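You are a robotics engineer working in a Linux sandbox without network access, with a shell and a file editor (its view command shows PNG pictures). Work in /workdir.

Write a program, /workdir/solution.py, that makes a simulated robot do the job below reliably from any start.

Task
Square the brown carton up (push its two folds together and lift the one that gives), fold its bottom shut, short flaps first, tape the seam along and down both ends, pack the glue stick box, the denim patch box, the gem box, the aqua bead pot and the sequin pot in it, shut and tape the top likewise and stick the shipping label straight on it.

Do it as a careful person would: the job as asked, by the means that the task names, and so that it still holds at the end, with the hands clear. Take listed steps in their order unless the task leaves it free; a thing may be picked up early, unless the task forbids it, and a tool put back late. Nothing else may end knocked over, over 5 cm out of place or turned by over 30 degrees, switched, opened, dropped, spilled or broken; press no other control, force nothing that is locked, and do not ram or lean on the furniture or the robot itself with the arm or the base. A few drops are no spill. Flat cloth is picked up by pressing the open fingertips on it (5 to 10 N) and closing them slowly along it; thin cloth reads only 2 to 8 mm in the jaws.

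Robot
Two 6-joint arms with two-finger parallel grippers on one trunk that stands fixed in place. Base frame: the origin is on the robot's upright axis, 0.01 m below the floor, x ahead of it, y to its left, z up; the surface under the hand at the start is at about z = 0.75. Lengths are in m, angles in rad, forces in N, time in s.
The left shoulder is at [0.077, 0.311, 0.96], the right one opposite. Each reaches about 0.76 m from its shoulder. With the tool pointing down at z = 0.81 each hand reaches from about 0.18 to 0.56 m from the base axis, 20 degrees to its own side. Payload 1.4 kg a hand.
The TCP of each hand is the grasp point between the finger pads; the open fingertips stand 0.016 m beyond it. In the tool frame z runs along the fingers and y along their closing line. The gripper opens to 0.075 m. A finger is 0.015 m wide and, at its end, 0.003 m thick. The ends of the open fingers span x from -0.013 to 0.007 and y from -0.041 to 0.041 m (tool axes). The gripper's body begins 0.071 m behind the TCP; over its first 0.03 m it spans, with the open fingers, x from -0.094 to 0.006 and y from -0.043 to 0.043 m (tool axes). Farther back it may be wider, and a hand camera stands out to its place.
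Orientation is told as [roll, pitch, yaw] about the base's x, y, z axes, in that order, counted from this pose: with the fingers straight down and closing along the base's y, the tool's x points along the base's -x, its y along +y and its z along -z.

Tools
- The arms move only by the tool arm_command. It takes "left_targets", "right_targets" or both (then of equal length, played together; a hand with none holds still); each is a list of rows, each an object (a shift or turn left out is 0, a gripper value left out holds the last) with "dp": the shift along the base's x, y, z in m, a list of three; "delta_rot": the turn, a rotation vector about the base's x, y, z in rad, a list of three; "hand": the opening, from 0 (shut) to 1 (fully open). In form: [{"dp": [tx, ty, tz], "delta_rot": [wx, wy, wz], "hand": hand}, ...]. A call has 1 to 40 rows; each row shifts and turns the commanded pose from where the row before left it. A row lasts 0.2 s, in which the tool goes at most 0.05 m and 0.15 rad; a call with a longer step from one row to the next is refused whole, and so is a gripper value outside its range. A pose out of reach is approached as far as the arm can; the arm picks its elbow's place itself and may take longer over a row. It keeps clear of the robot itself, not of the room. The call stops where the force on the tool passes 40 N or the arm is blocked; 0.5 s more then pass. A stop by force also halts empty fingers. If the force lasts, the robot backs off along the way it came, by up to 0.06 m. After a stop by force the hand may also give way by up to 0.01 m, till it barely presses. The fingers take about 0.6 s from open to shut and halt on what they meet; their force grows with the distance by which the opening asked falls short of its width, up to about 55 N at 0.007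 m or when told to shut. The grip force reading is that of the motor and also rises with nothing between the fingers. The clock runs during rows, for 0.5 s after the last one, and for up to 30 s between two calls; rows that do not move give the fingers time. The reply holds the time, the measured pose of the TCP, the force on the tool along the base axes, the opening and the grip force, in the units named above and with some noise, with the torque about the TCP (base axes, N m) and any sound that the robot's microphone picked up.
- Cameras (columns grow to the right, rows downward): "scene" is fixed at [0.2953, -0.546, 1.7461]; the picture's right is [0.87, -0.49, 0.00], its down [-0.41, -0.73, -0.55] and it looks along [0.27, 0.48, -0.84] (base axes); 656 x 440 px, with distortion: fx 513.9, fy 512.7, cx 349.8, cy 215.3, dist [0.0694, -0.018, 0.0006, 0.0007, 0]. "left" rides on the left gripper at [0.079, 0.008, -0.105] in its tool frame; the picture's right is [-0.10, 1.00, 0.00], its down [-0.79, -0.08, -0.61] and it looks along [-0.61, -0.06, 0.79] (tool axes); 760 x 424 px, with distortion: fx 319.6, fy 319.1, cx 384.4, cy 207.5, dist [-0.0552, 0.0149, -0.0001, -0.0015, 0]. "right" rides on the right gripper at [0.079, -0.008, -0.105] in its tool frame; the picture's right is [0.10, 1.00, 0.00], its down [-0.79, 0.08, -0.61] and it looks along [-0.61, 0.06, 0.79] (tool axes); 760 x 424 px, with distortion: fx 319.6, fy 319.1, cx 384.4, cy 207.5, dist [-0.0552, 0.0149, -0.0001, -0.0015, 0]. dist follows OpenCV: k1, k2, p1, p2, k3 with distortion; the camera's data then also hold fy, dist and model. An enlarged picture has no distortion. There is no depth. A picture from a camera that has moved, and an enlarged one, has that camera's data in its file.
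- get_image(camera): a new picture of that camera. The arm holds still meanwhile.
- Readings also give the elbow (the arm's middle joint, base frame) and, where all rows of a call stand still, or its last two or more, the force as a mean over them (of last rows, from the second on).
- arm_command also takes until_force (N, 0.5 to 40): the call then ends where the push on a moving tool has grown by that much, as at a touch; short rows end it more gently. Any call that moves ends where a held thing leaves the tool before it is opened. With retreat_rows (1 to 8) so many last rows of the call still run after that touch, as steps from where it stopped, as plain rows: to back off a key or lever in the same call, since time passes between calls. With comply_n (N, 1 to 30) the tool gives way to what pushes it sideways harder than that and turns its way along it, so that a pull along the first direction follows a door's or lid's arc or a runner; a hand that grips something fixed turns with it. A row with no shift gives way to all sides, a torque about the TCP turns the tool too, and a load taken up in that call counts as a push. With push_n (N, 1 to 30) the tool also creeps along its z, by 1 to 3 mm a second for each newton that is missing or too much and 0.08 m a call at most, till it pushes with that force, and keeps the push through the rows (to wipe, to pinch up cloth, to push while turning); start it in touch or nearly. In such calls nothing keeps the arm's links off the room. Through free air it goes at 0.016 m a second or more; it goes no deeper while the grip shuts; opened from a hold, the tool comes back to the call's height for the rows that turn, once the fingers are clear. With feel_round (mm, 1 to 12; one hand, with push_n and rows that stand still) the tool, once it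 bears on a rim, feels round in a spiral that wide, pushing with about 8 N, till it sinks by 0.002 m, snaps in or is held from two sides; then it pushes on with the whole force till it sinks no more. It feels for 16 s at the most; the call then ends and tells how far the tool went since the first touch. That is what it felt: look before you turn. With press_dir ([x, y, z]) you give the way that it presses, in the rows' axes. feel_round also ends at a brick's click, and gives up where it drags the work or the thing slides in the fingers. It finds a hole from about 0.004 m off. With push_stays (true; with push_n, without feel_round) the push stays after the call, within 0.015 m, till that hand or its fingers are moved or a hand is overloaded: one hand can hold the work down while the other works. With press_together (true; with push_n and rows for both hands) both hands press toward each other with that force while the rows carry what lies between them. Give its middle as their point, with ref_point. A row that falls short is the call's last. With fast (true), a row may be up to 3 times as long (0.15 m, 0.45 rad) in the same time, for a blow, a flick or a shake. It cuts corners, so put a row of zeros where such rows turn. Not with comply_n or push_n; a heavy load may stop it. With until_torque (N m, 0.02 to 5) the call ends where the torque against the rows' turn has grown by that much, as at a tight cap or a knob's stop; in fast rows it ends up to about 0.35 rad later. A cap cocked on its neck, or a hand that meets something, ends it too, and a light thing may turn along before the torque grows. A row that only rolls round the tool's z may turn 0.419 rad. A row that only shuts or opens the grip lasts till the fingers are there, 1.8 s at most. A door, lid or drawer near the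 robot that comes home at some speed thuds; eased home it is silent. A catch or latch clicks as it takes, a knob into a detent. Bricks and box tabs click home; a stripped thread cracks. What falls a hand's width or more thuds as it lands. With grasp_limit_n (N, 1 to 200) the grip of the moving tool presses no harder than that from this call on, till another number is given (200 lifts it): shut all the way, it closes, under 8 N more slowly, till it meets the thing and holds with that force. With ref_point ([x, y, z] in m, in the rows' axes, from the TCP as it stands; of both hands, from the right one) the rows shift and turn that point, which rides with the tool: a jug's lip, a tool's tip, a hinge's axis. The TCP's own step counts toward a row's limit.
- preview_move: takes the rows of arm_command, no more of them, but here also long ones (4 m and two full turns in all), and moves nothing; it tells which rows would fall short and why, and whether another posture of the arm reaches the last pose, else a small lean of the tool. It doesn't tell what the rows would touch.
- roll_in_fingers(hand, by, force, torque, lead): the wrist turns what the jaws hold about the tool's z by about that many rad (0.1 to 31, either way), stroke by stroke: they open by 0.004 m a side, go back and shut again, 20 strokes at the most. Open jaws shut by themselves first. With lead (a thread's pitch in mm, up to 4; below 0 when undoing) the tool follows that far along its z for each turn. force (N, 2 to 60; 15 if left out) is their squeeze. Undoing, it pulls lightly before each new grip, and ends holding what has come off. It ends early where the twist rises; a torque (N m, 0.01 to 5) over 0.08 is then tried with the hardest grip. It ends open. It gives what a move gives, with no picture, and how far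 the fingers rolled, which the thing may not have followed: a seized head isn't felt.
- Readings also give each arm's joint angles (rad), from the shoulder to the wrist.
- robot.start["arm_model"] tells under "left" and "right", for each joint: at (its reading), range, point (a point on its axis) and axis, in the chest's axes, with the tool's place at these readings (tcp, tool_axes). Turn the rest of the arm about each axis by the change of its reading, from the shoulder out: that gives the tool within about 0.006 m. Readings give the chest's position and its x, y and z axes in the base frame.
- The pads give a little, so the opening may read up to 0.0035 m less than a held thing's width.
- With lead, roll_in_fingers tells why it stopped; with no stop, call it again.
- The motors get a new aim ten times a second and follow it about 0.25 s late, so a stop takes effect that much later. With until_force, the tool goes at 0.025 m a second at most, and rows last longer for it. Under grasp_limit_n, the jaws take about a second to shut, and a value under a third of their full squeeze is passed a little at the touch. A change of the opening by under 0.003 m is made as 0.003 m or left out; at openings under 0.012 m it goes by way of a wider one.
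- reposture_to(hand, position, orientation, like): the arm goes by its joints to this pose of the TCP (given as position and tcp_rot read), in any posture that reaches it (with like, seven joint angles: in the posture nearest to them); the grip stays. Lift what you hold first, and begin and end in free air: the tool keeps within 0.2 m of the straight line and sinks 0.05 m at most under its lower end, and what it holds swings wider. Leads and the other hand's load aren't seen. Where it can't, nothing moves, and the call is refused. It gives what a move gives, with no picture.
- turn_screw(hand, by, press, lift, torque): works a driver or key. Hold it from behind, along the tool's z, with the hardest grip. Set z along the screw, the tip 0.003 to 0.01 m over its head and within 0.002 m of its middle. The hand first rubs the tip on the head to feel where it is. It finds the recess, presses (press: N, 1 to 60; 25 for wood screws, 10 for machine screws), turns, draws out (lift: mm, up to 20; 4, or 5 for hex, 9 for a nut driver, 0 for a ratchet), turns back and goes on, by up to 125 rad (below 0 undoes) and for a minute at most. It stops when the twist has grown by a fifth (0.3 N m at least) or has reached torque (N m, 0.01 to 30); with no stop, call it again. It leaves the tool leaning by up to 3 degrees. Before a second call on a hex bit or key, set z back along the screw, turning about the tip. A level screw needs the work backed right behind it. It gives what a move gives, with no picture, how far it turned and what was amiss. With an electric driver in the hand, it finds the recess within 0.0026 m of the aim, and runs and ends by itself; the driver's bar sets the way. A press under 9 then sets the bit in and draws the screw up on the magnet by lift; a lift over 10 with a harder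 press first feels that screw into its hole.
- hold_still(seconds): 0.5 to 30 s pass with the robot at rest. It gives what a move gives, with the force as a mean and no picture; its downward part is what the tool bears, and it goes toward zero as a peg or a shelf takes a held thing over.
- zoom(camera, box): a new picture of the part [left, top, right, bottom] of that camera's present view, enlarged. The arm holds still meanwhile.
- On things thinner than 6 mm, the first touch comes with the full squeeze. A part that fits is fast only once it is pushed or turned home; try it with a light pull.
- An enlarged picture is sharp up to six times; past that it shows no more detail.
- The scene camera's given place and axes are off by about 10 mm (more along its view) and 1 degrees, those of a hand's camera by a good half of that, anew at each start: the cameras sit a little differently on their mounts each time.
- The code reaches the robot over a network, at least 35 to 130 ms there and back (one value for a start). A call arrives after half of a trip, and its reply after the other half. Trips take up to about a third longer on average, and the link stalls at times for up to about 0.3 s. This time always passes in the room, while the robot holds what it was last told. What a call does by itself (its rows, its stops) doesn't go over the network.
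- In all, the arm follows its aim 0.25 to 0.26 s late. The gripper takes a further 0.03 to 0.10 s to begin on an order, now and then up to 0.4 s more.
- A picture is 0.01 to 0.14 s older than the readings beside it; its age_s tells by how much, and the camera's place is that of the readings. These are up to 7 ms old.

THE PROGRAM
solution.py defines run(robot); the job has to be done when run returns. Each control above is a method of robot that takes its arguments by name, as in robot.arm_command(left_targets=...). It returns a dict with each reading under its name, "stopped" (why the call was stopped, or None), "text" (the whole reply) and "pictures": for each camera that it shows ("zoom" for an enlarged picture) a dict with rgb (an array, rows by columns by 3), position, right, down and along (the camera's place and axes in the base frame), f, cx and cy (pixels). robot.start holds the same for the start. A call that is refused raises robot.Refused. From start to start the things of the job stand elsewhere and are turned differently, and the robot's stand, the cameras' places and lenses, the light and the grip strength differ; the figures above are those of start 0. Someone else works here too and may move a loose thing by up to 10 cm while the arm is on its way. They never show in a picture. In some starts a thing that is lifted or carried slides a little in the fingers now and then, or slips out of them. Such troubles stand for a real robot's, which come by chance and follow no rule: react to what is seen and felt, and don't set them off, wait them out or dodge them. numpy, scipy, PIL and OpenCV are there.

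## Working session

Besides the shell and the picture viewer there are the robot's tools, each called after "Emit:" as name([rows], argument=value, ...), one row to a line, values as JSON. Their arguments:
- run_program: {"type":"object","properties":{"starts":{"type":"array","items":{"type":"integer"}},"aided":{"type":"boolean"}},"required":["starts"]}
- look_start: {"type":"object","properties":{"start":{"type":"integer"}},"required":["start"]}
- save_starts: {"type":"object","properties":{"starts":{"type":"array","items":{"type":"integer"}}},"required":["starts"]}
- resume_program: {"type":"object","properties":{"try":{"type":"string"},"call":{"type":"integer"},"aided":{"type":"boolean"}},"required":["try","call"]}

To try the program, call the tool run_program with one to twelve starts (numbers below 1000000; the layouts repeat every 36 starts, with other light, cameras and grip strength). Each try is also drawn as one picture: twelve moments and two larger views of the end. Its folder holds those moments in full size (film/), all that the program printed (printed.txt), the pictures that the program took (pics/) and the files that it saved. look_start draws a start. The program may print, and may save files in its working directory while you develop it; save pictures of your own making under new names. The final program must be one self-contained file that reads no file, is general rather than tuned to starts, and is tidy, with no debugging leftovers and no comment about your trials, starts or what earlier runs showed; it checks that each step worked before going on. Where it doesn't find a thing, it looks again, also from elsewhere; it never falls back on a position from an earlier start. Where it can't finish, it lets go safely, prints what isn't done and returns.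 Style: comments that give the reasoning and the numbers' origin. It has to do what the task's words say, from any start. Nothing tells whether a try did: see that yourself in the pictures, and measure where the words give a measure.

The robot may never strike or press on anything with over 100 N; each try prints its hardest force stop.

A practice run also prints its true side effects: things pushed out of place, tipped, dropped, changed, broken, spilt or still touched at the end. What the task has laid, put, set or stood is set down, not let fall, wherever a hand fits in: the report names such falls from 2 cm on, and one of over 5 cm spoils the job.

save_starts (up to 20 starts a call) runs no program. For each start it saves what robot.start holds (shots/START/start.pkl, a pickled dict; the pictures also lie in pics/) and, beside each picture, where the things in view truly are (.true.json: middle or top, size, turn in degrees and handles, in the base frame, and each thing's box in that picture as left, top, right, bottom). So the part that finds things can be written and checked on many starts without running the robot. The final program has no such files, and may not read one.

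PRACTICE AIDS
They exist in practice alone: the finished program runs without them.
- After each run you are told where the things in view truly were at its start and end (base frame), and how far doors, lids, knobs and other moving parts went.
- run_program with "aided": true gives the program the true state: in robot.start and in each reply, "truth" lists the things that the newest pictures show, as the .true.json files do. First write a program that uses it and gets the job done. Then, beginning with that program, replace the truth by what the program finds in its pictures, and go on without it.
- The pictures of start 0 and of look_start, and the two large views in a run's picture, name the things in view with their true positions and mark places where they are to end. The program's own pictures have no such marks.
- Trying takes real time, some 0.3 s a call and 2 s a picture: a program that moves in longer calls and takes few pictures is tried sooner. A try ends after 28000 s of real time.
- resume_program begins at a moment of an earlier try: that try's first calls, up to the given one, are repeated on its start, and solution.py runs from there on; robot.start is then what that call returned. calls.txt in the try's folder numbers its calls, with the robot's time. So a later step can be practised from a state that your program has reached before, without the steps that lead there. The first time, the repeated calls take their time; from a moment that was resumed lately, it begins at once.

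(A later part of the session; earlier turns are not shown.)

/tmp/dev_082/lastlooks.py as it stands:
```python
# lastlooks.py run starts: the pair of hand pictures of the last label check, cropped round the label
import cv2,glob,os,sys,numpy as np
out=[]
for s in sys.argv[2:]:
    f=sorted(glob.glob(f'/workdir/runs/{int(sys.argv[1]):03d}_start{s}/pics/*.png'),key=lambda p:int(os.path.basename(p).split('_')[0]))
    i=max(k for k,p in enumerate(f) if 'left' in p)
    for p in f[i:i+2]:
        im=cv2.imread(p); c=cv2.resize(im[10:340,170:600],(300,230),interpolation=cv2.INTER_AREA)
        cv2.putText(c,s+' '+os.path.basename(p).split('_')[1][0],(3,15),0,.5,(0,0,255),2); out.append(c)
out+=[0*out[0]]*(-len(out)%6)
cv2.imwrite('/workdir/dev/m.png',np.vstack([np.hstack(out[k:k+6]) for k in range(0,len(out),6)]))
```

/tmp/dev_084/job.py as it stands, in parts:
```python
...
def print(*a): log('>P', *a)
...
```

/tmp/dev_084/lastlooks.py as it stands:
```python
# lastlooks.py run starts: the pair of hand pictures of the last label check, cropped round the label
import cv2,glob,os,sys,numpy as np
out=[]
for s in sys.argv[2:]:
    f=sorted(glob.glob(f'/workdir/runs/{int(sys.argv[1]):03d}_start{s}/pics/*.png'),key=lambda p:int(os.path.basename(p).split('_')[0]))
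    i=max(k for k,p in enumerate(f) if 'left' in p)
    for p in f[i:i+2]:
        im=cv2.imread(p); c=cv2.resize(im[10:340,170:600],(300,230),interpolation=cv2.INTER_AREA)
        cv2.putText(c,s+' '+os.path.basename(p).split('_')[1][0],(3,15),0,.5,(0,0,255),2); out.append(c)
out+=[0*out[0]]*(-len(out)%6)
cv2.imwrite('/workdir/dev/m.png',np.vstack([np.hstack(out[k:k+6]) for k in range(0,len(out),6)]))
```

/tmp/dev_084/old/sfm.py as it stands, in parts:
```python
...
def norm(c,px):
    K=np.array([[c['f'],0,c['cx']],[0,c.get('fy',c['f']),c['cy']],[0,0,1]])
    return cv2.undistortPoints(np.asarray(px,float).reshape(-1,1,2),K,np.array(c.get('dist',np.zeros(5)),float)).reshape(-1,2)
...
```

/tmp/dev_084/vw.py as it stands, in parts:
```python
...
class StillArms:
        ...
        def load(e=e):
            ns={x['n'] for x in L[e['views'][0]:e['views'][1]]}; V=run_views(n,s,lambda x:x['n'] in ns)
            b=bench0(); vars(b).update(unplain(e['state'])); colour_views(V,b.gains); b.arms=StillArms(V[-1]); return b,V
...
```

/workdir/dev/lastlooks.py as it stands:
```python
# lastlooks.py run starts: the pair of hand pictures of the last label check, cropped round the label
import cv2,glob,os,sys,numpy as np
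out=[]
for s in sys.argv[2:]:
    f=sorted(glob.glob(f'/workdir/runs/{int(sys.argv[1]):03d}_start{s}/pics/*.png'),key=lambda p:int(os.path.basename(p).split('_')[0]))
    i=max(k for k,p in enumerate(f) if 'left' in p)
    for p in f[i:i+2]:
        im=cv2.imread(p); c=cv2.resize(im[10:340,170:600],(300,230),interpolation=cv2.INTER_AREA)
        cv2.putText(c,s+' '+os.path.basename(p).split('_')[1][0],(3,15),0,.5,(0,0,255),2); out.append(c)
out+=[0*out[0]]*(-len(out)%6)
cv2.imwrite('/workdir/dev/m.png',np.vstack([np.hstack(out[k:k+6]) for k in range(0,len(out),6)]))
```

```bash
cd /workdir && for r in 066_start22 066_start28 067_start29 069_start39 069_start52 070_start55 070_start69 070_start70 073_start101 080_start231 083_start3012; do echo "== $r"; grep -a -A7 -m1 "While packing" runs/$r/log.txt | grep -a '^>' | cut -c1-130 | head -0; grep -a '^>' runs/$r/log.txt | grep -a -A4 -m1 "While packing" | tail -4 | grep -a -v " C (" | cut -c1-120; done; sed -n 1,200p dev/devlib.py | cut -c1-220
```

```text
== 066_start22
> #632 locate aqua bead pot False [0 0 0] 0
> #637 locate aqua bead pot False [0 0 0] 0
> #642 locate aqua bead pot False [0 0 0] 0
== 066_start28
> #569 locate aqua bead pot False [0 0 0] 0
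== 067_start29
> #666 has_moved glue stick box
> #670 has_moved glue stick box
== 069_start39
> #710 locate glue stick box True [1 1 0] 0 [0.581 0.162 0.744] 0
> #715 has_moved glue stick box
== 069_start52
> #587 locate glue stick box True [ 0 -1  0] -1 [0.284 0.294 0.738] 0
== 070_start55
> #717 locate glue stick box True [-1  1  0] -1 [0.631 0.338 0.744] 0
> #722 locate glue stick box True [9 1 0] 0
> #722 has_moved glue stick box
== 070_start69
> #656 locate aqua bead pot (upside down) True [ -90 -177   -8] 0 [0.464 0.315 0.749] 0
> #660 has_moved denim patch box
== 070_start70
> #656 locate glue stick box True [-1  1  0] 0 [0.611 0.375 0.743] 0
> STEP 8 #686 t=1388
== 073_start101
> #652 locate glue stick box False [ 69 -13   0] -2
> #656 has_moved glue stick box
== 080_start231
> #759 locate gem box True [ 2 -2 -1] 1 [0.305 0.342 0.749] 0
> #764 has_moved gem box
== 083_start3012
> #614 has_moved sequin pot
> STEP 8 #644 t=1312


# ---- dev harness ----
import pickle, time, json, traceback
np.set_printoptions(precision=3, suppress=True, linewidth=220)
CACHED = False; EVENTS = []; VIEWLOG = []; TAG = ['']
_print = print
_LOG = open('log.txt', 'w')
def log(*a):
    _print(*a, file=_LOG); _LOG.flush()
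_SKIP = ('left_', 'right_', 'chest', 't:', 'left joints allow', 'right joints allow', 'taken', 'stops so far')
class Spy:
    saved = None
    def __init__(self, robot, n0=0):
        self._r = robot; self.start = robot.start; self.Refused = robot.Refused; self.n = n0
        self._c = None; self.wall = 2; self.truth = {}; self.arms = None; self.hist = []; self.seen = set(); self.state_fn = None; self.states = {}
        self._note(robot.start)
    def _note(self, r):
        self.seen = set()
        for t in r.get('truth') or []:
            self.truth[t['name']] = t; self.seen.add(t['name'])
    @property
    def table(self): return np.mean([self.truth[k]['foot_top_z'][0] for k in ('order board', 'label feeder') if k in self.truth] or [TABLE])
    def carton(self):
        T = self.truth
        s = ''
        if 'brown carton' in self.seen:
            c = T['brown carton']; s = f"C{c['centre']} y{c['yaw']:.0f} t{c['tilt']}"
        elif 'brown carton inside' in self.seen:
            c = T['brown carton inside']; s = f"I{c['top']} y{c['yaw']:.0f}"
        wall = None
        for k in sorted(self.seen):
            if 'now' in T[k]:
                if k.endswith('wall'): wall = 180 - T[k]['now'] if 'back' in k else T[k]['now']
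                elif abs(T[k]['now']) > 2.9: s += ' ' + ''.join(w[0] for w in k.split()[2:4]) + f"={T[k]['now']:.0f}"
        if wall is not None: s += f' W={wall:.1f}'; self.wall = wall
        return s
    def __getattr__(self, name):
        f = getattr(self._r, name)
        def g(**k):
            if self.state_fn and name == 'hold_still': self.states[self.n] = self.state_fn()
            r = f(**k); self.n += 1; self._note(r)
            rec = {a: b for a, b in r.items() if a != 'pictures'}; rec['n'] = self.n; rec['call'] = name
            if self.arms:
                rec['aim'] = {s: (p.p, p.R) for s, p in self.arms.aim.items()}; rec['sent'] = {s: (p.p, p.R) for s, p in self.arms.sent.items()}
                rec['push'] = dict(self.arms.push); rec['wanted'] = dict(self.arms.wanted); rec['going'] = dict(self.arms.going); rec['trim'] = dict(self.arms.trim); rec['offset'] = dict(JOINT_ZERO); rec['width'] = dict(
            self.hist.append(rec)
            s = f"#{self.n} {name[:4]}"
            if name in ('get_image', 'zoom'):
                c = self.carton()
                if c == self._c or not c: return r
                s += ' ' + k['camera'] + ' ' + c; self._c = c
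            if 'left_position' in r:
                s += f" t={r['t']}"
                for side in SIDES:
                    if side + '_targets' in k or k.get('hand') == side or name == 'hold_still':
                        P = read_pose(r, side)
                        if self.arms:
                            keep = self.arms.reply; self.arms.reply = r; P = self.arms.pose(side); self.arms.reply = keep
                        s += f" | {side[0].upper()}{P.p}"
                        if self.arms:
                            A = self.arms.aim[side]
                            s += f" e{np.round((P.p - A.p) * 1000).astype(int)} r{np.round(rotvec(P.R @ A.R.T) / DEG).astype(int)}"
                        s += f" F{np.round(r.get(side + '_mean force', r[side + '_ft_force'])).astype(int)} w{r[side + '_gripper_width'] * 1000:.1f}"
                c = self.carton()
                if c != getattr(self, '_c', None): s += ' ' + c
                self._c = c
            ex = [l for l in r['text'].split('\n') if not l.startswith(_SKIP) and 'times; it has' not in l]
            if ex: s += '  !! ' + ' / '.join(ex)
            log(s)
            return r
        return g
    def save(self):
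        if self.state_fn: self.states[self.n] = self.state_fn()
        pickle.dump(self.hist, open('hist.pkl', 'wb')); pickle.dump(self.states, open('states.pkl', 'wb')); pickle.dump(VIEWLOG, open('views.pkl', 'wb')); pickle.dump(EVENTS, open('events.pkl', 'wb'))

def true_flat(robot):
    """frame: x toward top flaps, y to left; origin at left fold, on the table"""
    c = robot.truth['brown carton inside']
    return planar(*c['top'][:2], robot.table, (c['yaw'] + 90) * DEG) @ Pose((0.0448, 0.12, 0))
WALLN = ('front', 'right', 'back', 'left')
def true_carton(robot, guess=None):
    T = robot.truth
    if guess is None: guess = Carton(true_flat(robot) @ Pose((0, -0.12, CARD)))
    def make(x): return Carton(Pose(guess.pose.p + x[:3], rot(x[3:6]) @ guess.pose.R), guess.corner + x[6], flaps)
    flaps = guess.flaps.copy()
    for e, en in enumerate(('bottom', 'top')):
        for w, wn in enumerate(WALLN):
            if f'brown carton {wn} {en} flap' in robot.seen: flaps[e, w] = T[f'brown carton {wn} {en} flap']['now'] * DEG
    names = ['brown carton'] + [f'brown carton {w} wall' for w in WALLN[1:]] + [f'brown carton {w} {e} flap' for e in ('bottom', 'top') for w in WALLN]
    def f(x):
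        c = make(x); p = c.boxes().pose.p
        r = [p[i] - T[n]['centre'] for i, n in enumerate(names) if n in robot.seen]
        if 'brown carton inside' in robot.seen: r.append(c.pose @ (-0.0448, 0, 0.085) - T['brown carton inside']['top'])
        return np.r_[np.ravel(r), x * 0.002]
    o = least_squares(f, np.zeros(7))
    if np.abs(o.fun).max() > 0.003: log('true_carton residual', np.abs(o.fun).max())
    return make(o.x)
def true_gun(robot):
    t = robot.truth['red tape gun']
    return planar(*t['handles'][0][:2], robot.table, t['yaw'] * DEG) @ Pose((0.129, 0.027, 0))
OFFSETS = {28: {'left': [1.51, 0.02, 0.05, -2.63, 1.3, -3.61], 'right': [-0.57, 0.18, 0.1, -0.55, 1.24, 2.26]}, 35: {'left': [-0.66, 0.1, 0.13, 3.26, 0.83, 0.87], 'right': [-0.1, -0.04, 0.42, 0.59, -3.59, -0.52]}}
def peek(robot, at, size=0.3):
    """zoom the scene camera on a place"""
    c = SCENE0 or robot.start['pictures']['scene']
    d = np.asarray(at) - c['position']; z = d @ c['along']
    u, v = c['cx'] + c['f'] * (d @ c['right']) / z, c['cy'] + c['f'] * (d @ c['down']) / z
    h = c['f'] * size / z
    return robot.zoom(camera='scene', box=[int(max(0, u - h)), int(max(0, v - h * .67)), int(min(656, u + h)), int(min(440, v + h * .67))])

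def run(robot):
    t0 = time.time()
    spy = Spy(robot, RESUME_N)
    arms = Arms(spy) if 'left_position' in spy.start else None
    if RESUME:
        h = pickle.loads(RESUME)
        spy.start = {**h['reply'], **spy.start}
        spy.truth = {**h['truth'], **spy.truth}; ROOT_SHIFT.update(h.get('root', {})); JOINT_ZERO.update(h['offset'])
        arms = Arms(spy)
        arms.aim = {s: Pose(*a) for s, a in h['aim'].items()}
        arms.sent = {s: Pose(*a) for s, a in h['sent'].items()}; arms.going = h['going']; arms.push = h['push']; arms.wanted = h['wanted']; arms.trim = h['trim']; arms.width = h['width']; arms.point = h.get('point', arms
        if h['reply'].get('stopped'): [arms.resync(s) for s in SIDES]
        spy.saved = h.get('state')
    spy.arms = arms
    try:
        experiment(spy, arms)
    except Exception:
        log(traceback.format_exc()); _print([l.strip()[:150] for l in traceback.format_exc().split('\n') if l.strip() and '^^' not in l and 'File' not in l][2:][-4:])
    spy.save()
    log('real time', round(time.time() - t0))

def describe(R):
    return f"z{np.round(R[:,2],2)} cam{np.round(R[:,0],2)}"
CAM = {LEFT: (vec(0.079, 0.008, -0.105), axes(vec(-0.61, -0.06, 0.79), vec(-0.1, 1, 0))), RIGHT: (vec(0.079, -0.008, -0.105), axes(vec(-0.61, 0.06, 0.79), vec(0.1, 1, 0)))}
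def hand_peek(robot, A, side, at, size=0.08):
    d = (A.pose(side) @ Pose(*CAM[side])).inv() @ at
    u, v, h = 380 + 320 * d[0] / d[2], 212 + 320 * d[1] / d[2], 320 * size / abs(d[2])
    u, v = np.clip(u, 20, 740), np.clip(v, 20, 404)
    return robot.zoom(camera=side, box=[int(max(0, u - h)), int(max(0, v - h * .56)), int(min(760, u + h)), int(min(424, v + h * .56))])

ISDRY = 'DRY' in globals()
def plain(o):
    if type(o).__name__ in ('Pose', 'Boxes', 'Carton', 'Mount', 'Lens'): return ('OBJ', type(o).__name__, plain(vars(o)))
    if isinstance(o, dict): return {k: plain(v) for k, v in o.items()}
    if isinstance(o, (list, tuple)): return type(o)(plain(v) for v in o)
    if isinstance(o, np.ndarray): return np.array(o)
    return o
def unplain(o):
    if isinstance(o, tuple) and len(o) == 3 and isinstance(o[0], str) and o[0] == 'OBJ':
        x = object.__new__(globals()[o[1]]); vars(x).update(unplain(o[2])); return x
    if isinstance(o, dict): return {k: unplain(v) for k, v in o.items()}
    if isinstance(o, (list, tuple)): return type(o)(unplain(v) for v in o)
    return o
def true_place(robot, name):
    T = robot.truth; z = robot.table
    if name == GUN: return true_gun(robot)
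    if name == FEEDER: t = T['shipping label']; return planar(*t['centre'][:2], z, (t['yaw'] + 90) * DEG) @ Pose((0.027, 0, 0))
    if name == BOARD:
        if 'order board' in T: t = T['order board']; return planar(*t['centre'][:2], z, (t['yaw'] + 90) * DEG)
        return planar(*np.mean([KNOWN[n]['centre'][:2] for n in ('denim patch box', 'gem box') if n in KNOWN], 0), z, (KNOWN['glue stick box']['yaw'] + 90) * DEG)
    t = T[name]; return planar(*t['centre'][:2], t['foot_top_z'][0], t['yaw'] * DEG)
class DevBench(Bench):
    def __init__(self, robot, arms):
        if getattr(robot, 'saved', None): self.robot = robot; vars(self).update(unplain(robot.saved))
        else: Bench.__init__(self, robot)
        self.arms = arms
        robot.state_fn = lambda: plain({k: v for k, v in vars(self).items() if k not in ('robot', 'arms', 'eyes')})
    def view(self, side):
        v = Bench.view(self, side); r = self.robot
        VIEWLOG.append(dict(n=r.n, tag=TAG[0], side=side, q=v.joints[side], pose=plain(v.pose), truth={k: r.truth[k] for k in r.seen}, opening={s: self.arms.opening(s) for s in SIDES}, other=self.arms.joints(OTHER[side])
        return v
    def take_truth(self):
            robot = self.robot
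            self.table = robot.table
            self.places = {n: true_place(robot, n) for n in SHAPES if n in robot.truth or n in (FEEDER, BOARD) or (n == GUN and 'red tape gun' in robot.truth)}
            x = robot.truth['shipping label']['centre'][0]
            self.clutter = Boxes.spanning((x + 0.04, x + 0.3, -0.2, 0.3, self.table, self.table + 0.27))
            robot.seen = set(robot.truth); self.carton = true_carton(robot)
    def decide(self, what, plans):
        sc = min(float(p[0]) for p in plans)
        if not what.startswith('look') or sc > 6: log('>' if sc > 3 else '-', what, round(sc, 1))
        plan = Bench.decide(self, what, plans)
        if not what.startswith('look'):
            for side, s in (plan if isinstance(plan, dict) else plan[0]).items(): log('-    ', side, 'margin', margin(side, s).min().round(2), describe(s.R[0]), '->', describe(s.R[-1]))
        return plan
    def see_carton(self, size=0.28):
        if ISDRY: return
        peek(self.robot, self.carton.middle.p, size)
        was = self.carton; self.carton = true_carton(self.robot, was); d = was.middle.inv() @ self.carton.middle
        log('  carton', self.carton.middle.p, 'moved', np.round(1000 * (self.carton.middle.p - was.middle.p)), np.round(was.middle.turn_to(self.carton.middle) / DEG), 'corner', round(self.carton.corner / DEG, 1), np.roun
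def standing(x, y, yaw, up):
    """middle pose; yaw = heading of the long side's normal"""
    return Pose((x, y, 0), rot(EZ, yaw) @ rot(EY, np.pi / 2 if up == BOTTOM else -np.pi / 2))
```

```bash
cd /workdir && sed -n 60,184p dev/k60_eyes.py
```

```text
def name_colours(view, gain):
    """Give each pixel one of the COLOURS, or HIDDEN where it shows one of the arms."""
    hue, view.saturation, value = cv2.split(cv2.cvtColor(cv2.GaussianBlur(np.float32(view.rgb * gain / 255), (3, 3), 0.6), cv2.COLOR_RGB2HSV))
    view.colours = np.where(value < 0.15, DARK, MIXED)
    for colour, (h0, h1, s0, s1, v0, v1) in COLOURS.items():
        view.colours[((hue - h0) % 360 <= h1 - h0) & (view.saturation >= s0) & (view.saturation <= s1) & (value >= v0) & (value <= v1)] = colour
    # In a bright picture red is cut off, which turns wood and card pale yellow, and yellow greenish.
    bleached = (view.colours == MIXED) & (view.rgb[..., 0] > 245) & (np.abs(hue - 65) < 20) & (view.saturation > 0.04)
    view.colours[bleached] = np.where(view.saturation[bleached] > 0.45, YELLOW, BROWN)
    if is_dazzled(gain):
        view.colours[(view.rgb[..., 2] > 244) & (np.abs(hue - 205) < 22) & (view.saturation > 0.14)] = BLUE
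        view.colours[(view.rgb[..., 1:].min(2) > 244) & (view.saturation < 0.14)] = GLARE
    own, other = [np.column_stack(arm_balls(side, view.joints[side], view.openings[side])) for side in (view.side, OTHER[view.side])]
    balls, around = np.vstack([own[:2 * len(FINGER_BALLS) + 4], other]), unit(vec(*grid(*[(-1, 0, 1)] * 3)))
    view.colours[silhouette(view, balls[:, None, :3] + 1.25 * balls[:, None, 3:] * around)] = HIDDEN


def colours_beside(view, others):
    """A view's colours, with the boxes `others` blanked out."""
    return np.where(silhouette(view, Boxes(others.pose, others.half + 0.004).corners()), HIDDEN, view.colours)


def agreement(views, colours, points, wanted):
    """From 0 to 1: how far the views, the steep ones most, agree that the points show one of the `wanted` colours."""
    seen = np.array([colours_at(image, view.project(points), wanted) for view, image in zip(views, colours)])
    weight = (seen != HIDDEN) * np.array([0.1 + unit(view.pose.p - points)[..., 2] ** 4 for view in views])
    return (weight * (seen & wanted > 0)).sum(0) / (weight.sum(0) + 0.05)


def search(views, pattern, near, reach, turns, others=Boxes()):
    """The pose, shifted from `near` along the table and turned by one of `turns`, at which a pattern matches best.

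    A pattern lists groups of points, each with the colours that it should show.
    """
    colours, steps = [colours_beside(view, others) for view in views], np.arange(-reach, reach, PLAN_CELL)
    cells, scores = near.p + vec(steps[:, None], steps, 0), np.zeros((len(pattern), len(turns), len(steps), len(steps)), np.float32)
    for group, (points, wanted) in zip(scores, pattern):
        points = apply(near.R, points)
        size, levels = int(length(points[:, :2]).max() / PLAN_CELL) + 2, np.rint(points[:, 2] / 0.025)
        for level in np.unique(levels):
            layer = points[levels == level]
            shown = np.float32(agreement(views, colours, cells + layer[:, 2].mean() * EZ, wanted))
            for score, turn in zip(group, turns):
                stencil = np.zeros((2 * size + 1,) * 2, np.float32)
                np.add.at(stencil, tuple(size + np.rint(apply(rot(EZ, turn), layer).T[:2] / PLAN_CELL).astype(int)), 1 / len(points))
                score += cv2.filter2D(shown, -1, stencil, borderType=cv2.BORDER_CONSTANT)
    turn, *cell = np.unravel_index(ndimage.gaussian_filter((scores + 0.05).prod(0), 0.7).argmax(), scores.shape[1:])
    return Pose(cells[tuple(cell)], rot(EZ, turns[turn]) @ near.R)


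def outline(view, parts):
    """Points every few pixels along the outline of convex parts, as shares between two corners, and its outward normals."""
    pixels, (count, each, _) = view.project(parts), parts.shape
    hulls = [each * k + cv2.convexHull(np.float32(pixels[k]), returnPoints=False).ravel() for k in range(count)]
    first, second = np.concatenate(hulls), np.concatenate([np.roll(hull, -1) for hull in hulls])
    corners, pixels = parts.reshape(-1, 3), pixels.reshape(-1, 2)
    ahead = (corners - view.pose.p) @ view.pose.R[:, 2] > 0.02
    samples = np.minimum(length(pixels[second] - pixels[first]) / 6 + 0.6, 60).astype(int) * (ahead[first] & ahead[second])
    share = np.concatenate([(np.arange(n) + 0.5) / max(n, 1) for n in samples])[:, None]
    first, second = np.repeat(first, samples), np.repeat(second, samples)
    normal = unit(pixels[second] - pixels[first])[:, ::-1] * (1, -1)
    at = view.project(corners[first] * (1 - share) + corners[second] * share)
    keep = ~sample(silhouette(view, parts), at[:, None] + normal[:, None] * vec(2, 5)[:, None], True).any(1)
    return first[keep], second[keep], share[keep], at[keep], normal[keep]


def fit_outline(views, model, spread, inside, outside, others=Boxes(), reaches=(20, 12, 7, 4, 4)):
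    """The parameters for which the outline of the parts `model(parameters)` runs between `inside` and `outside` colours.

    Each is expected within about its `spread` of zero. Also returns the share of the outline in sight that fits.
    """
    colours, spread = [colours_beside(view, others) for view in views], np.asarray(spread, float)
    x = np.zeros(len(spread))
    for reach in reaches:  # pixels
        parts = np.array([model(x + step) for step in np.vstack([0 * x, 1e-3 * np.diag(spread)])])
        corners, steps = parts.reshape(len(parts), -1, 3), np.arange(-reach - 3, reach + 4)
        slopes, misses = [], []
        for view, image in zip(views, colours):
            first, second, share, at, normal = outline(view, parts[0])
            seen = colours_at(image, at[:, None] + normal[:, None] * steps[:, None], inside | outside)
            runs = [np.lib.stride_tricks.sliding_window_view(seen & wanted > 0, 3, 1).sum(-1) for wanted in (inside, outside)]
            edge = np.where(np.minimum(runs[0][:, :-4], runs[1][:, 4:]) >= 2, runs[0][:, :-4] + runs[1][:, 4:], -9)
            nearest = (edge - np.abs(steps[3:-3]) / reach).argmax(1)[:, None] - reach
            vote = 4.0**edge * (np.abs(steps[3:-3] - nearest) <= 2)
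            miss = np.where(edge.max(1) > 0, vote @ steps[3:-3] / vote.sum(1), 1e3)
            moved = dot(view.project(corners[1:, first] * (1 - share) + corners[1:, second] * share) - at, normal)
            in_sight = (seen[:, reach:reach + 7] != HIDDEN).all(1) | (miss < reach)
            slopes.append(1e3 * moved.T[in_sight])
            misses.append(miss[in_sight])
        slope, miss, step = np.vstack(slopes), np.concatenate(misses), 0 * x
        for tolerance in np.geomspace(reach, max(reach / 4, 1.5), 5):
            # Neighbouring points err alike, so about ten of them count as one.
            weighted = slope.T * 0.1 / (1 + ((miss - slope @ step) / tolerance) ** 2) ** 2
            step = np.linalg.solve(weighted @ slope + np.eye(len(x)), weighted @ miss - x / spread)
        x = x + step * spread
    return x, (np.abs(miss - slope @ step) < 3).sum() / (len(miss) + 10)


def fit_place(views, parts, near, inside, outside, others=Boxes(), height=0.0003):
    """The pose of a rigid thing that stands on a level surface, which is known within `height`, and how well it fits."""
    def place(x):
        return near.shifted(x[:3]).turned(x[3] * EZ)

    x, quality = fit_outline(views, lambda x: place(x) @ parts, (0.02, 0.02, height, 0.2), inside, outside, others)
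    return place(x), quality


def ring(radius, z):
    angles = np.arange(24) * 15 * DEG
    return vec(radius * np.cos(angles), radius * np.sin(angles), np.reshape(z, (-1, 1))).reshape(-1, 3)


def border(long, wide, z):
    square = ring(1, 0)[:, :2]
    return vec(*(square / np.abs(square).max(1, keepdims=True) * (long / 2, wide / 2)).T, z)


def patch(long, wide, z):
    return vec(*grid(np.linspace(-long, long, 9) / 2, np.linspace(-wide, wide, 7) / 2), z)


def convex(*parts):
    """Convex parts, with their corners repeated so that all have equally many."""
    return np.array([np.resize(part, (max(map(len, parts)), 3)) for part in parts])
```

```bash
cd /workdir && for r in 083_start3012 070_start69 066_start22 066_start28; do echo "== $r"; grep -a -B7 -m1 "While packing" runs/$r/log.txt | cut -c1-150; done; ls runs/083_start3012; sed -n 640,665p runs/084_start3024/calls.txt | tr '\n' ';'; cat runs/084_start3024/pics/683_left.json | head -c 600
```

```text
== 083_start3012
#584 arm_ t=1216.2 | L[0.625 0.299 0.784] e[-2  1 -5] r[0 1 0] F[ 2 -2  3] w75.0 C[0.359, -0.047, 0.787] y128 t90 bb=90 rb=90 W=92.1
#585 arm_ t=1217.2 | L[0.626 0.299 0.783] e[-2  1 -6] r[0 0 0] F[-10   0  -1] w75.0
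#586 arm_ t=1218.3 | L[0.629 0.298 0.787] e[ 1  0 -2] r[0 0 0] F[-5 -1 -4] w75.0
#587 arm_ t=1219.3 | L[0.628 0.298 0.79 ] e[0 0 1] r[0 0 1] F[-3  0 -4] w75.0 C[0.359, -0.047, 0.787] y128 t90 bb=90 rt=-25 W=92.1
#588 arm_ t=1220.9 | L[0.624 0.298 0.757] e[-4  0 -2] r[0 1 0] F[-3 -1  3] w75.0 C[0.359, -0.047, 0.787] y128 t90 bb=90 rb=90 W=92.1
#589 arm_ t=1223.3 | L[0.626 0.298 0.754] e[-2  0 -5] r[0 0 0] F[-6 -1  3] w51.5
#590 arm_ t=1225.2 | L[0.628 0.297 0.788] e[  1  -1 -16] r[0 0 0] F[ 0  0 -1] w48.2 C[0.359, -0.047, 0.787] y128 t90 bb=90 rt=-25 W=92.1  !! stopped i
>P While packing: a move was cut short (stopped in row 4 (left hand): the held thing left the tool; the commanded pose is now the measured one).
== 070_start69
#617 arm_ t=1279.0 | L[0.437 0.322 0.807] e[0 0 1] r[0 0 0] F[ 2  2 -4] w74.8
#618 arm_ t=1280.5 | L[0.437 0.322 0.776] e[0 0 1] r[0 0 0] F[1 2 4] w74.8
#619 arm_ t=1283.8 | L[0.436 0.322 0.775] e[-1  0 -1] r[0 0 0] F[-1  2  3] w46.2
#620 arm_ t=1285.6 | L[0.433 0.322 0.817] e[-5  0 -4] r[0 1 0] F[-1  1 -6] w46.2
#621 arm_ t=1288.5 | L[0.487 0.25  0.933] e[ 23 283 -31] r[-2  4  5] F[-1  1  0] w17.0  !! stopped in row 6 (left hand): the held thing left the tool;
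#622 repo t=1289.2 | L[0.487 0.236 0.929] e[0 1 0] r[0 0 0] F[-1  0  0] w0.0
#623 arm_ t=1292.0 | L[ 0.457 -0.038  0.961] e[-8 -4 -3] r[ 1  1 -1] F[1 0 4] w0.0 C[0.5, 0.056, 0.796] y-51 t90 bb=90 fb=90 lt=-25 rt=-25 W=92.1
>P While packing: the aqua bead pot is no longer in the left hand.
== 066_start22
#609 arm_ t=1202.3 | L[0.339 0.397 0.793] e[1 1 0] r[ 0 -1  0] F[ 4  3 -4] w74.9
#610 arm_ t=1203.9 | L[0.338 0.397 0.763] e[0 0 0] r[0 0 0] F[0 2 4] w74.9
#611 arm_ t=1206.6 | L[0.339 0.397 0.762] e[ 0  1 -1] r[0 0 0] F[0 0 4] w45.8
#612 arm_ t=1208.4 | L[0.336 0.395 0.804] e[-3 -2 -3] r[0 0 0] F[ 1 -1 -7] w45.8
#613 arm_ t=1211.9 | L[0.477 0.251 0.938] e[ 12 287 -13] r[4 7 2] F[0 0 1] w17.5  !! heard: thud / stopped in row 9 (left hand): the held thing left t
#614 repo t=1212.6 | L[0.479 0.238 0.934] e[0 2 0] r[0 0 0] F[-1  0  0] w0.0
#615 arm_ t=1215.4 | L[ 0.461 -0.038  0.943] e[-4 -1 -8] r[1 1 0] F[ 1 -2  4] w0.0 C[0.495, 0.058, 0.79] y-51 t90 bb=90 fb=90 lt=-25 rb=90 rt=-24 W=90
>P While packing: the aqua bead pot is no longer in the left hand.
== 066_start28
#546 arm_ t=1074.2 | L[0.377 0.338 0.804] e[-1  1 -2] r[0 0 0] F[3 2 2] w74.9
#547 arm_ t=1075.8 | L[0.377 0.338 0.774] e[-1  0 -2] r[0 1 0] F[1 1 5] w74.9
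#548 arm_ t=1078.7 | L[0.378 0.337 0.774] e[ 0  0 -1] r[0 0 0] F[0 2 4] w45.5
#549 arm_ t=1080.5 | L[0.374 0.337 0.816] e[-3 -1 -4] r[0 1 0] F[-1  1 -8] w45.5
#550 arm_ t=1083.7 | L[0.487 0.178 0.968] e[ 19 208   5] r[-2  2 19] F[-2  0  0] w27.7 C[0.352, -0.048, 0.8] y131 t90 bb=90 fb=90 lt=-25 rb=90 rt=-25 
#551 repo t=1084.5 | L[0.485 0.167 0.963] e[0 1 0] r[0 0 0] F[-1  0 -1] w20.1
#552 arm_ t=1086.9 | L[ 0.46  -0.032  0.957] e[-8 -2 -6] r[1 1 0] F[0 0 4] w0.0 C[0.352, -0.048, 0.8] y131 t90 bb=90 fb=90 lb=90 lt=-25 rt=-25 W=92.0
>P While packing: the aqua bead pot is no longer in the left hand.
calls.txt
events.pkl
film
film.png
hist.pkl
log.txt
pics
printed.txt
solution.py
states.pkl
views.pkl
640 1224.0 s arm_command;641 1224.8 s reposture_to;642 1225.9 s arm_command;643 1226.7 s reposture_to;644 1227.6 s arm_command;645 1232.0 s arm_command;646 1232.8 s arm_command;647 1234.0 s arm_command;648 1236.9 s arm_command;649 1238.0 s arm_command;650 1240.4 s arm_command;651 1241.5 s hold_still;652 1241.5 s get_image;653 1241.6 s get_image;654 1246.4 s arm_command;655 1247.5 s hold_still;656 1247.5 s get_image;657 1251.7 s arm_command;658 1252.8 s hold_still;659 1252.8 s get_image;660 1254.1 s arm_command;661 1255.2 s arm_command;662 1256.2 s hold_still;663 1256.3 s get_image;664 1260.5 s arm_command;665 1261.5 s hold_still;{"position": [0.5845, 0.3417, 0.8996], "right": [0.9028, 0.3684, 0.222], "down": [0.0292, -0.5674, 0.8229], "along": [0.4291, -0.7365, -0.5229], "f": 319.6, "cx": 384.4, "cy": 207.5, "fy": 319.1, "dist": [-0.0552, 0.0149, -0.0001, -0.0015, 0], "model": "radial", "age_s": 0.04}
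```

```bash
cd /workdir && python3 dev/lastlooks.py 84 3021 3022 3023 3025 3026 3027 3028 3029 3030 3031 3032 && cp dev/m.png dev/m84a.png && python3 dev/farend.py 84 3021:0.513,0.032,0.789,-35 3022:0.376,-0.145,0.789,137 3023:0.521,0.0,0.784,-34 3025:0.526,0.074,0.791,-30 3026:0.383,-0.151,0.783,137 3027:0.506,-0.028,0.783,-37 3028:0.509,-0.073,0.799,-43 3029:0.54,0.104,0.797,-44 3030:0.494,0.0,0.794,-37 3031:0.453,-0.111,0.788,152 3032:0.508,0.03,0.798,-35; cp dev/m.png dev/m84b.png; python3 -c "
from PIL import Image
print(Image.open('/workdir/dev/m84a.png').size, Image.open('/workdir/dev/m84b.png').size)"
```

```text
(1800, 920) (1560, 520)
```

View /workdir/dev/m84a.png

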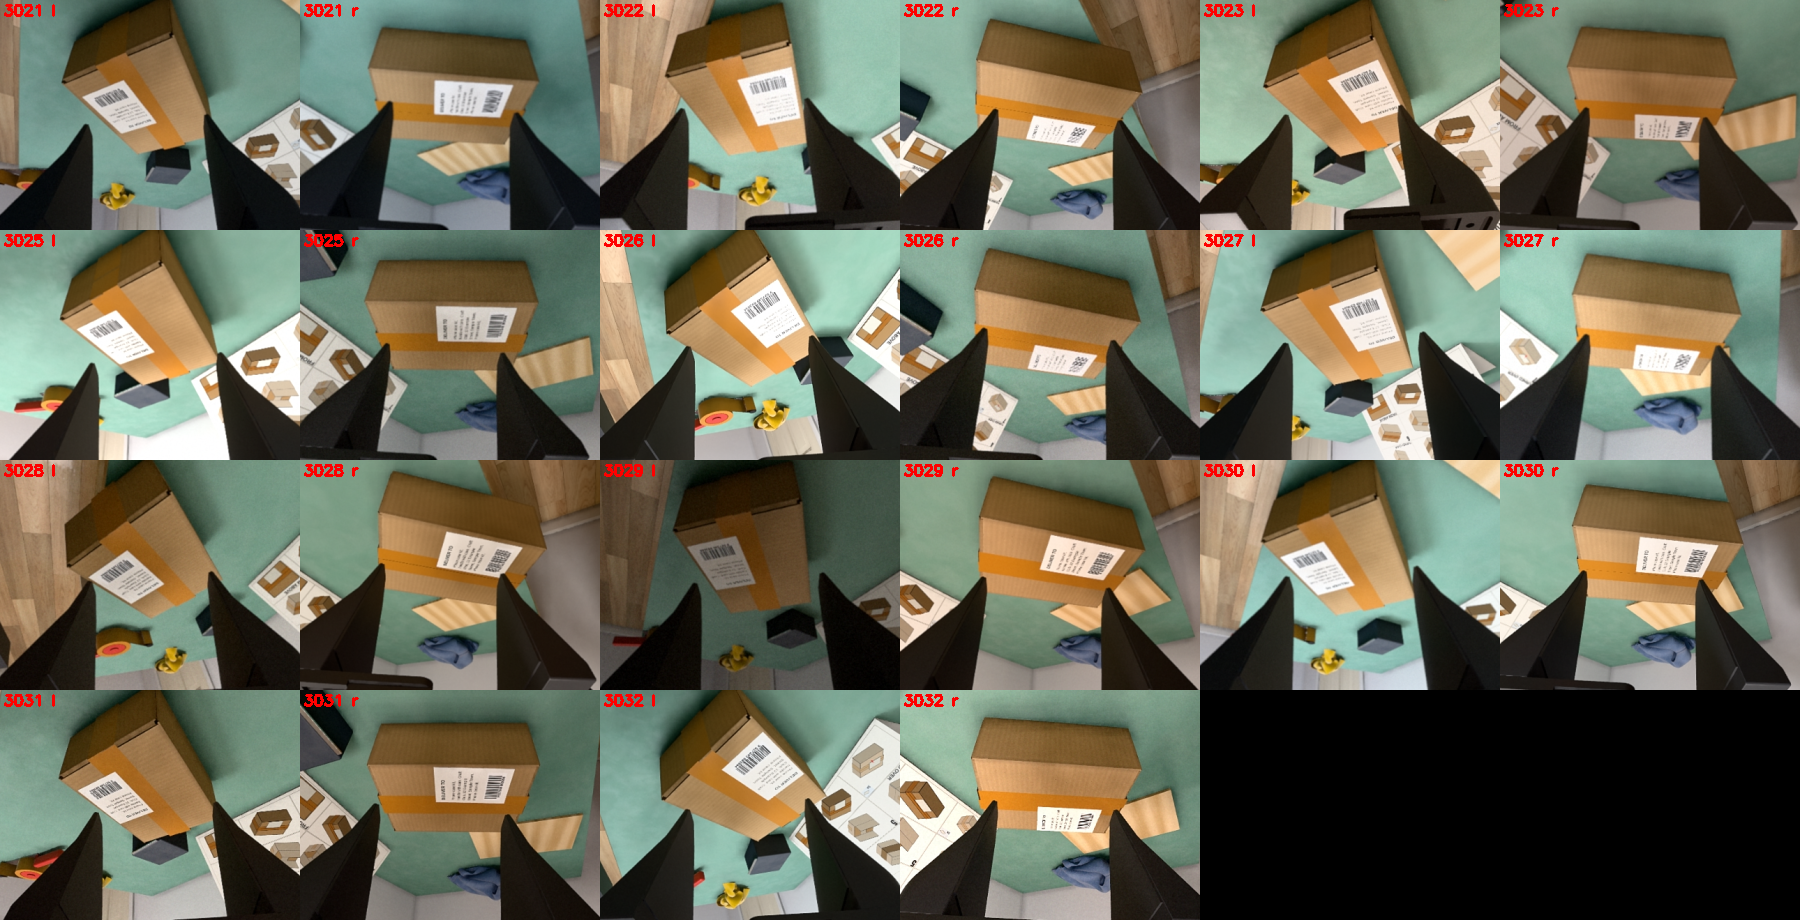

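View /workdir/dev/m84b.png

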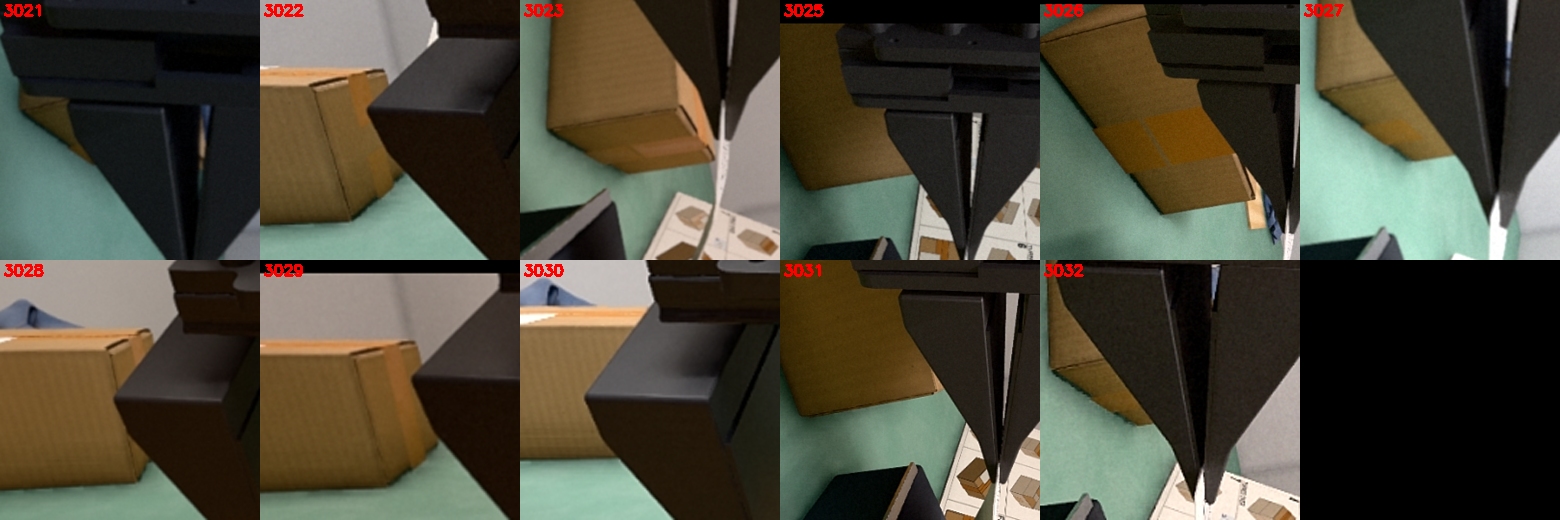

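```bash
cd /workdir && cat dev/farend.py && ls runs/084_start3021/film
```

```text
# farend.py run start:x,y,deg ...  (true front wall middle and turn at the end): the best late view of the right end wall
import cv2,glob,os,sys,json,numpy as np
out=[]
for a in sys.argv[2:]:
    s,v=a.split(':'); x,y,z,t=map(float,v.split(',')); t=np.radians(t)
    c=np.array([x+0.087*np.sin(t),y-0.087*np.cos(t),z]); n=np.array([np.cos(t),np.sin(t),0]); n*=np.sign(-n[1]); e=c+0.122*n
    f=sorted(glob.glob(f'/workdir/runs/{int(sys.argv[1]):03d}_start{s}/pics/*.png'),key=lambda p:int(os.path.basename(p).split('_')[0]))
    best=None
    for p in f[-7:]:
        j=json.load(open(p[:-3]+'json')); d=e-np.array(j['position']); zz=d@j['along']
        if zz<0.05: continue
        u=j['cx']+j['f']*(d@j['right'])/zz; w=j['cy']+j['f']*(d@j['down'])/zz; r=np.linalg.norm(d)
        if not(0<u<780 and 0<w<400): continue
        sc=-(d@n)/r**2
        if best is None or sc>best[0]: best=(sc,p,u,w,zz)
    if best is None: print(s,'no view'); continue
    sc,p,u,w,zz=best; h=int(np.clip(0.12*320/zz,40,150)); im=np.pad(cv2.imread(p),((200,200),(200,200),(0,0)))
    u=int(u)+200; w=int(w)+200
    k=cv2.resize(im[w-h:w+h,u-h:u+h][::-1,::-1],(260,260),interpolation=cv2.INTER_CUBIC); cv2.putText(k,s,(3,15),0,.5,(0,0,255),2); out.append(k)
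out+=[0*out[0]]*(-len(out)%6)
cv2.imwrite('/workdir/dev/m.png',np.vstack([np.hstack(out[k:k+6]) for k in range(0,len(out),6)]))
00_0s.png
01_47s.png
02_99s.png
03_167s.png
04_290s.png
05_469s.png
06_741s.png
07_968s.png
08_1195s.png
09_1400s.png
10_1732s.png
11_2102s.png
```

```bash
cd /workdir && cat > dev/farend2.py <<'E'
# farend2.py run start:x,y,z,deg ... : last film frame + the late hand views that face the right end wall
import cv2,glob,os,sys,json,numpy as np
rows=[]
for a in sys.argv[2:]:
    s,v=a.split(':'); x,y,z,t=map(float,v.split(',')); t=np.radians(t)
    c=np.array([x+0.087*np.sin(t),y-0.087*np.cos(t),z]); n=np.array([np.cos(t),np.sin(t),0]); n*=np.sign(-n[1]); e=c+0.122*n
    D=f'/workdir/runs/{int(sys.argv[1]):03d}_start{s}'
    f=sorted(glob.glob(D+'/pics/*.png'),key=lambda p:int(os.path.basename(p).split('_')[0]))
    got=[]
    for p in f[-14:]:
        j=json.load(open(p[:-3]+'json')); d=e-np.array(j['position']); zz=d@j['along']
        if zz<0.05: continue
        u=j['cx']+j['f']*(d@j['right'])/zz; w=j['cy']+j['f']*(d@j['down'])/zz; r=np.linalg.norm(d)
        if 0<u<780 and 0<w<424 and d@n<0: got.append((-(d@n)/r,p,u,w,zz))
    out=[cv2.resize(cv2.imread(sorted(glob.glob(D+'/film/*'))[-1]),(300,200),interpolation=cv2.INTER_AREA)]
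    for sc,p,u,w,zz in sorted(got,reverse=True)[:3]:
        h=int(np.clip(0.11*320/zz,35,150)); im=np.pad(cv2.imread(p),((200,200),(200,200),(0,0))); u=int(u)+200; w=int(w)+200
        out.append(cv2.convertScaleAbs(cv2.resize(im[w-h:w+h,u-h:u+h][::-1,::-1],(200,200),interpolation=cv2.INTER_CUBIC),alpha=1.4))
    out+=[np.zeros((200,200,3),np.uint8)]*(4-len(out)); k=np.hstack(out); cv2.putText(k,s,(3,15),0,.5,(0,0,255),2); rows.append(k)
rows+=[0*rows[0]]*(len(rows)%2)
cv2.imwrite('/workdir/dev/m.png',np.vstack([np.hstack(rows[k:k+2]) for k in range(0,len(rows),2)]))
E
python3 dev/farend2.py 84 3021:0.513,0.032,0.789,-35 3025:0.526,0.074,0.791,-30 3027:0.506,-0.028,0.783,-37 3028:0.509,-0.073,0.799,-43 3030:0.494,0.0,0.794,-37 3031:0.453,-0.111,0.788,152 3032:0.508,0.03,0.798,-35
```

```text
(no output)
```

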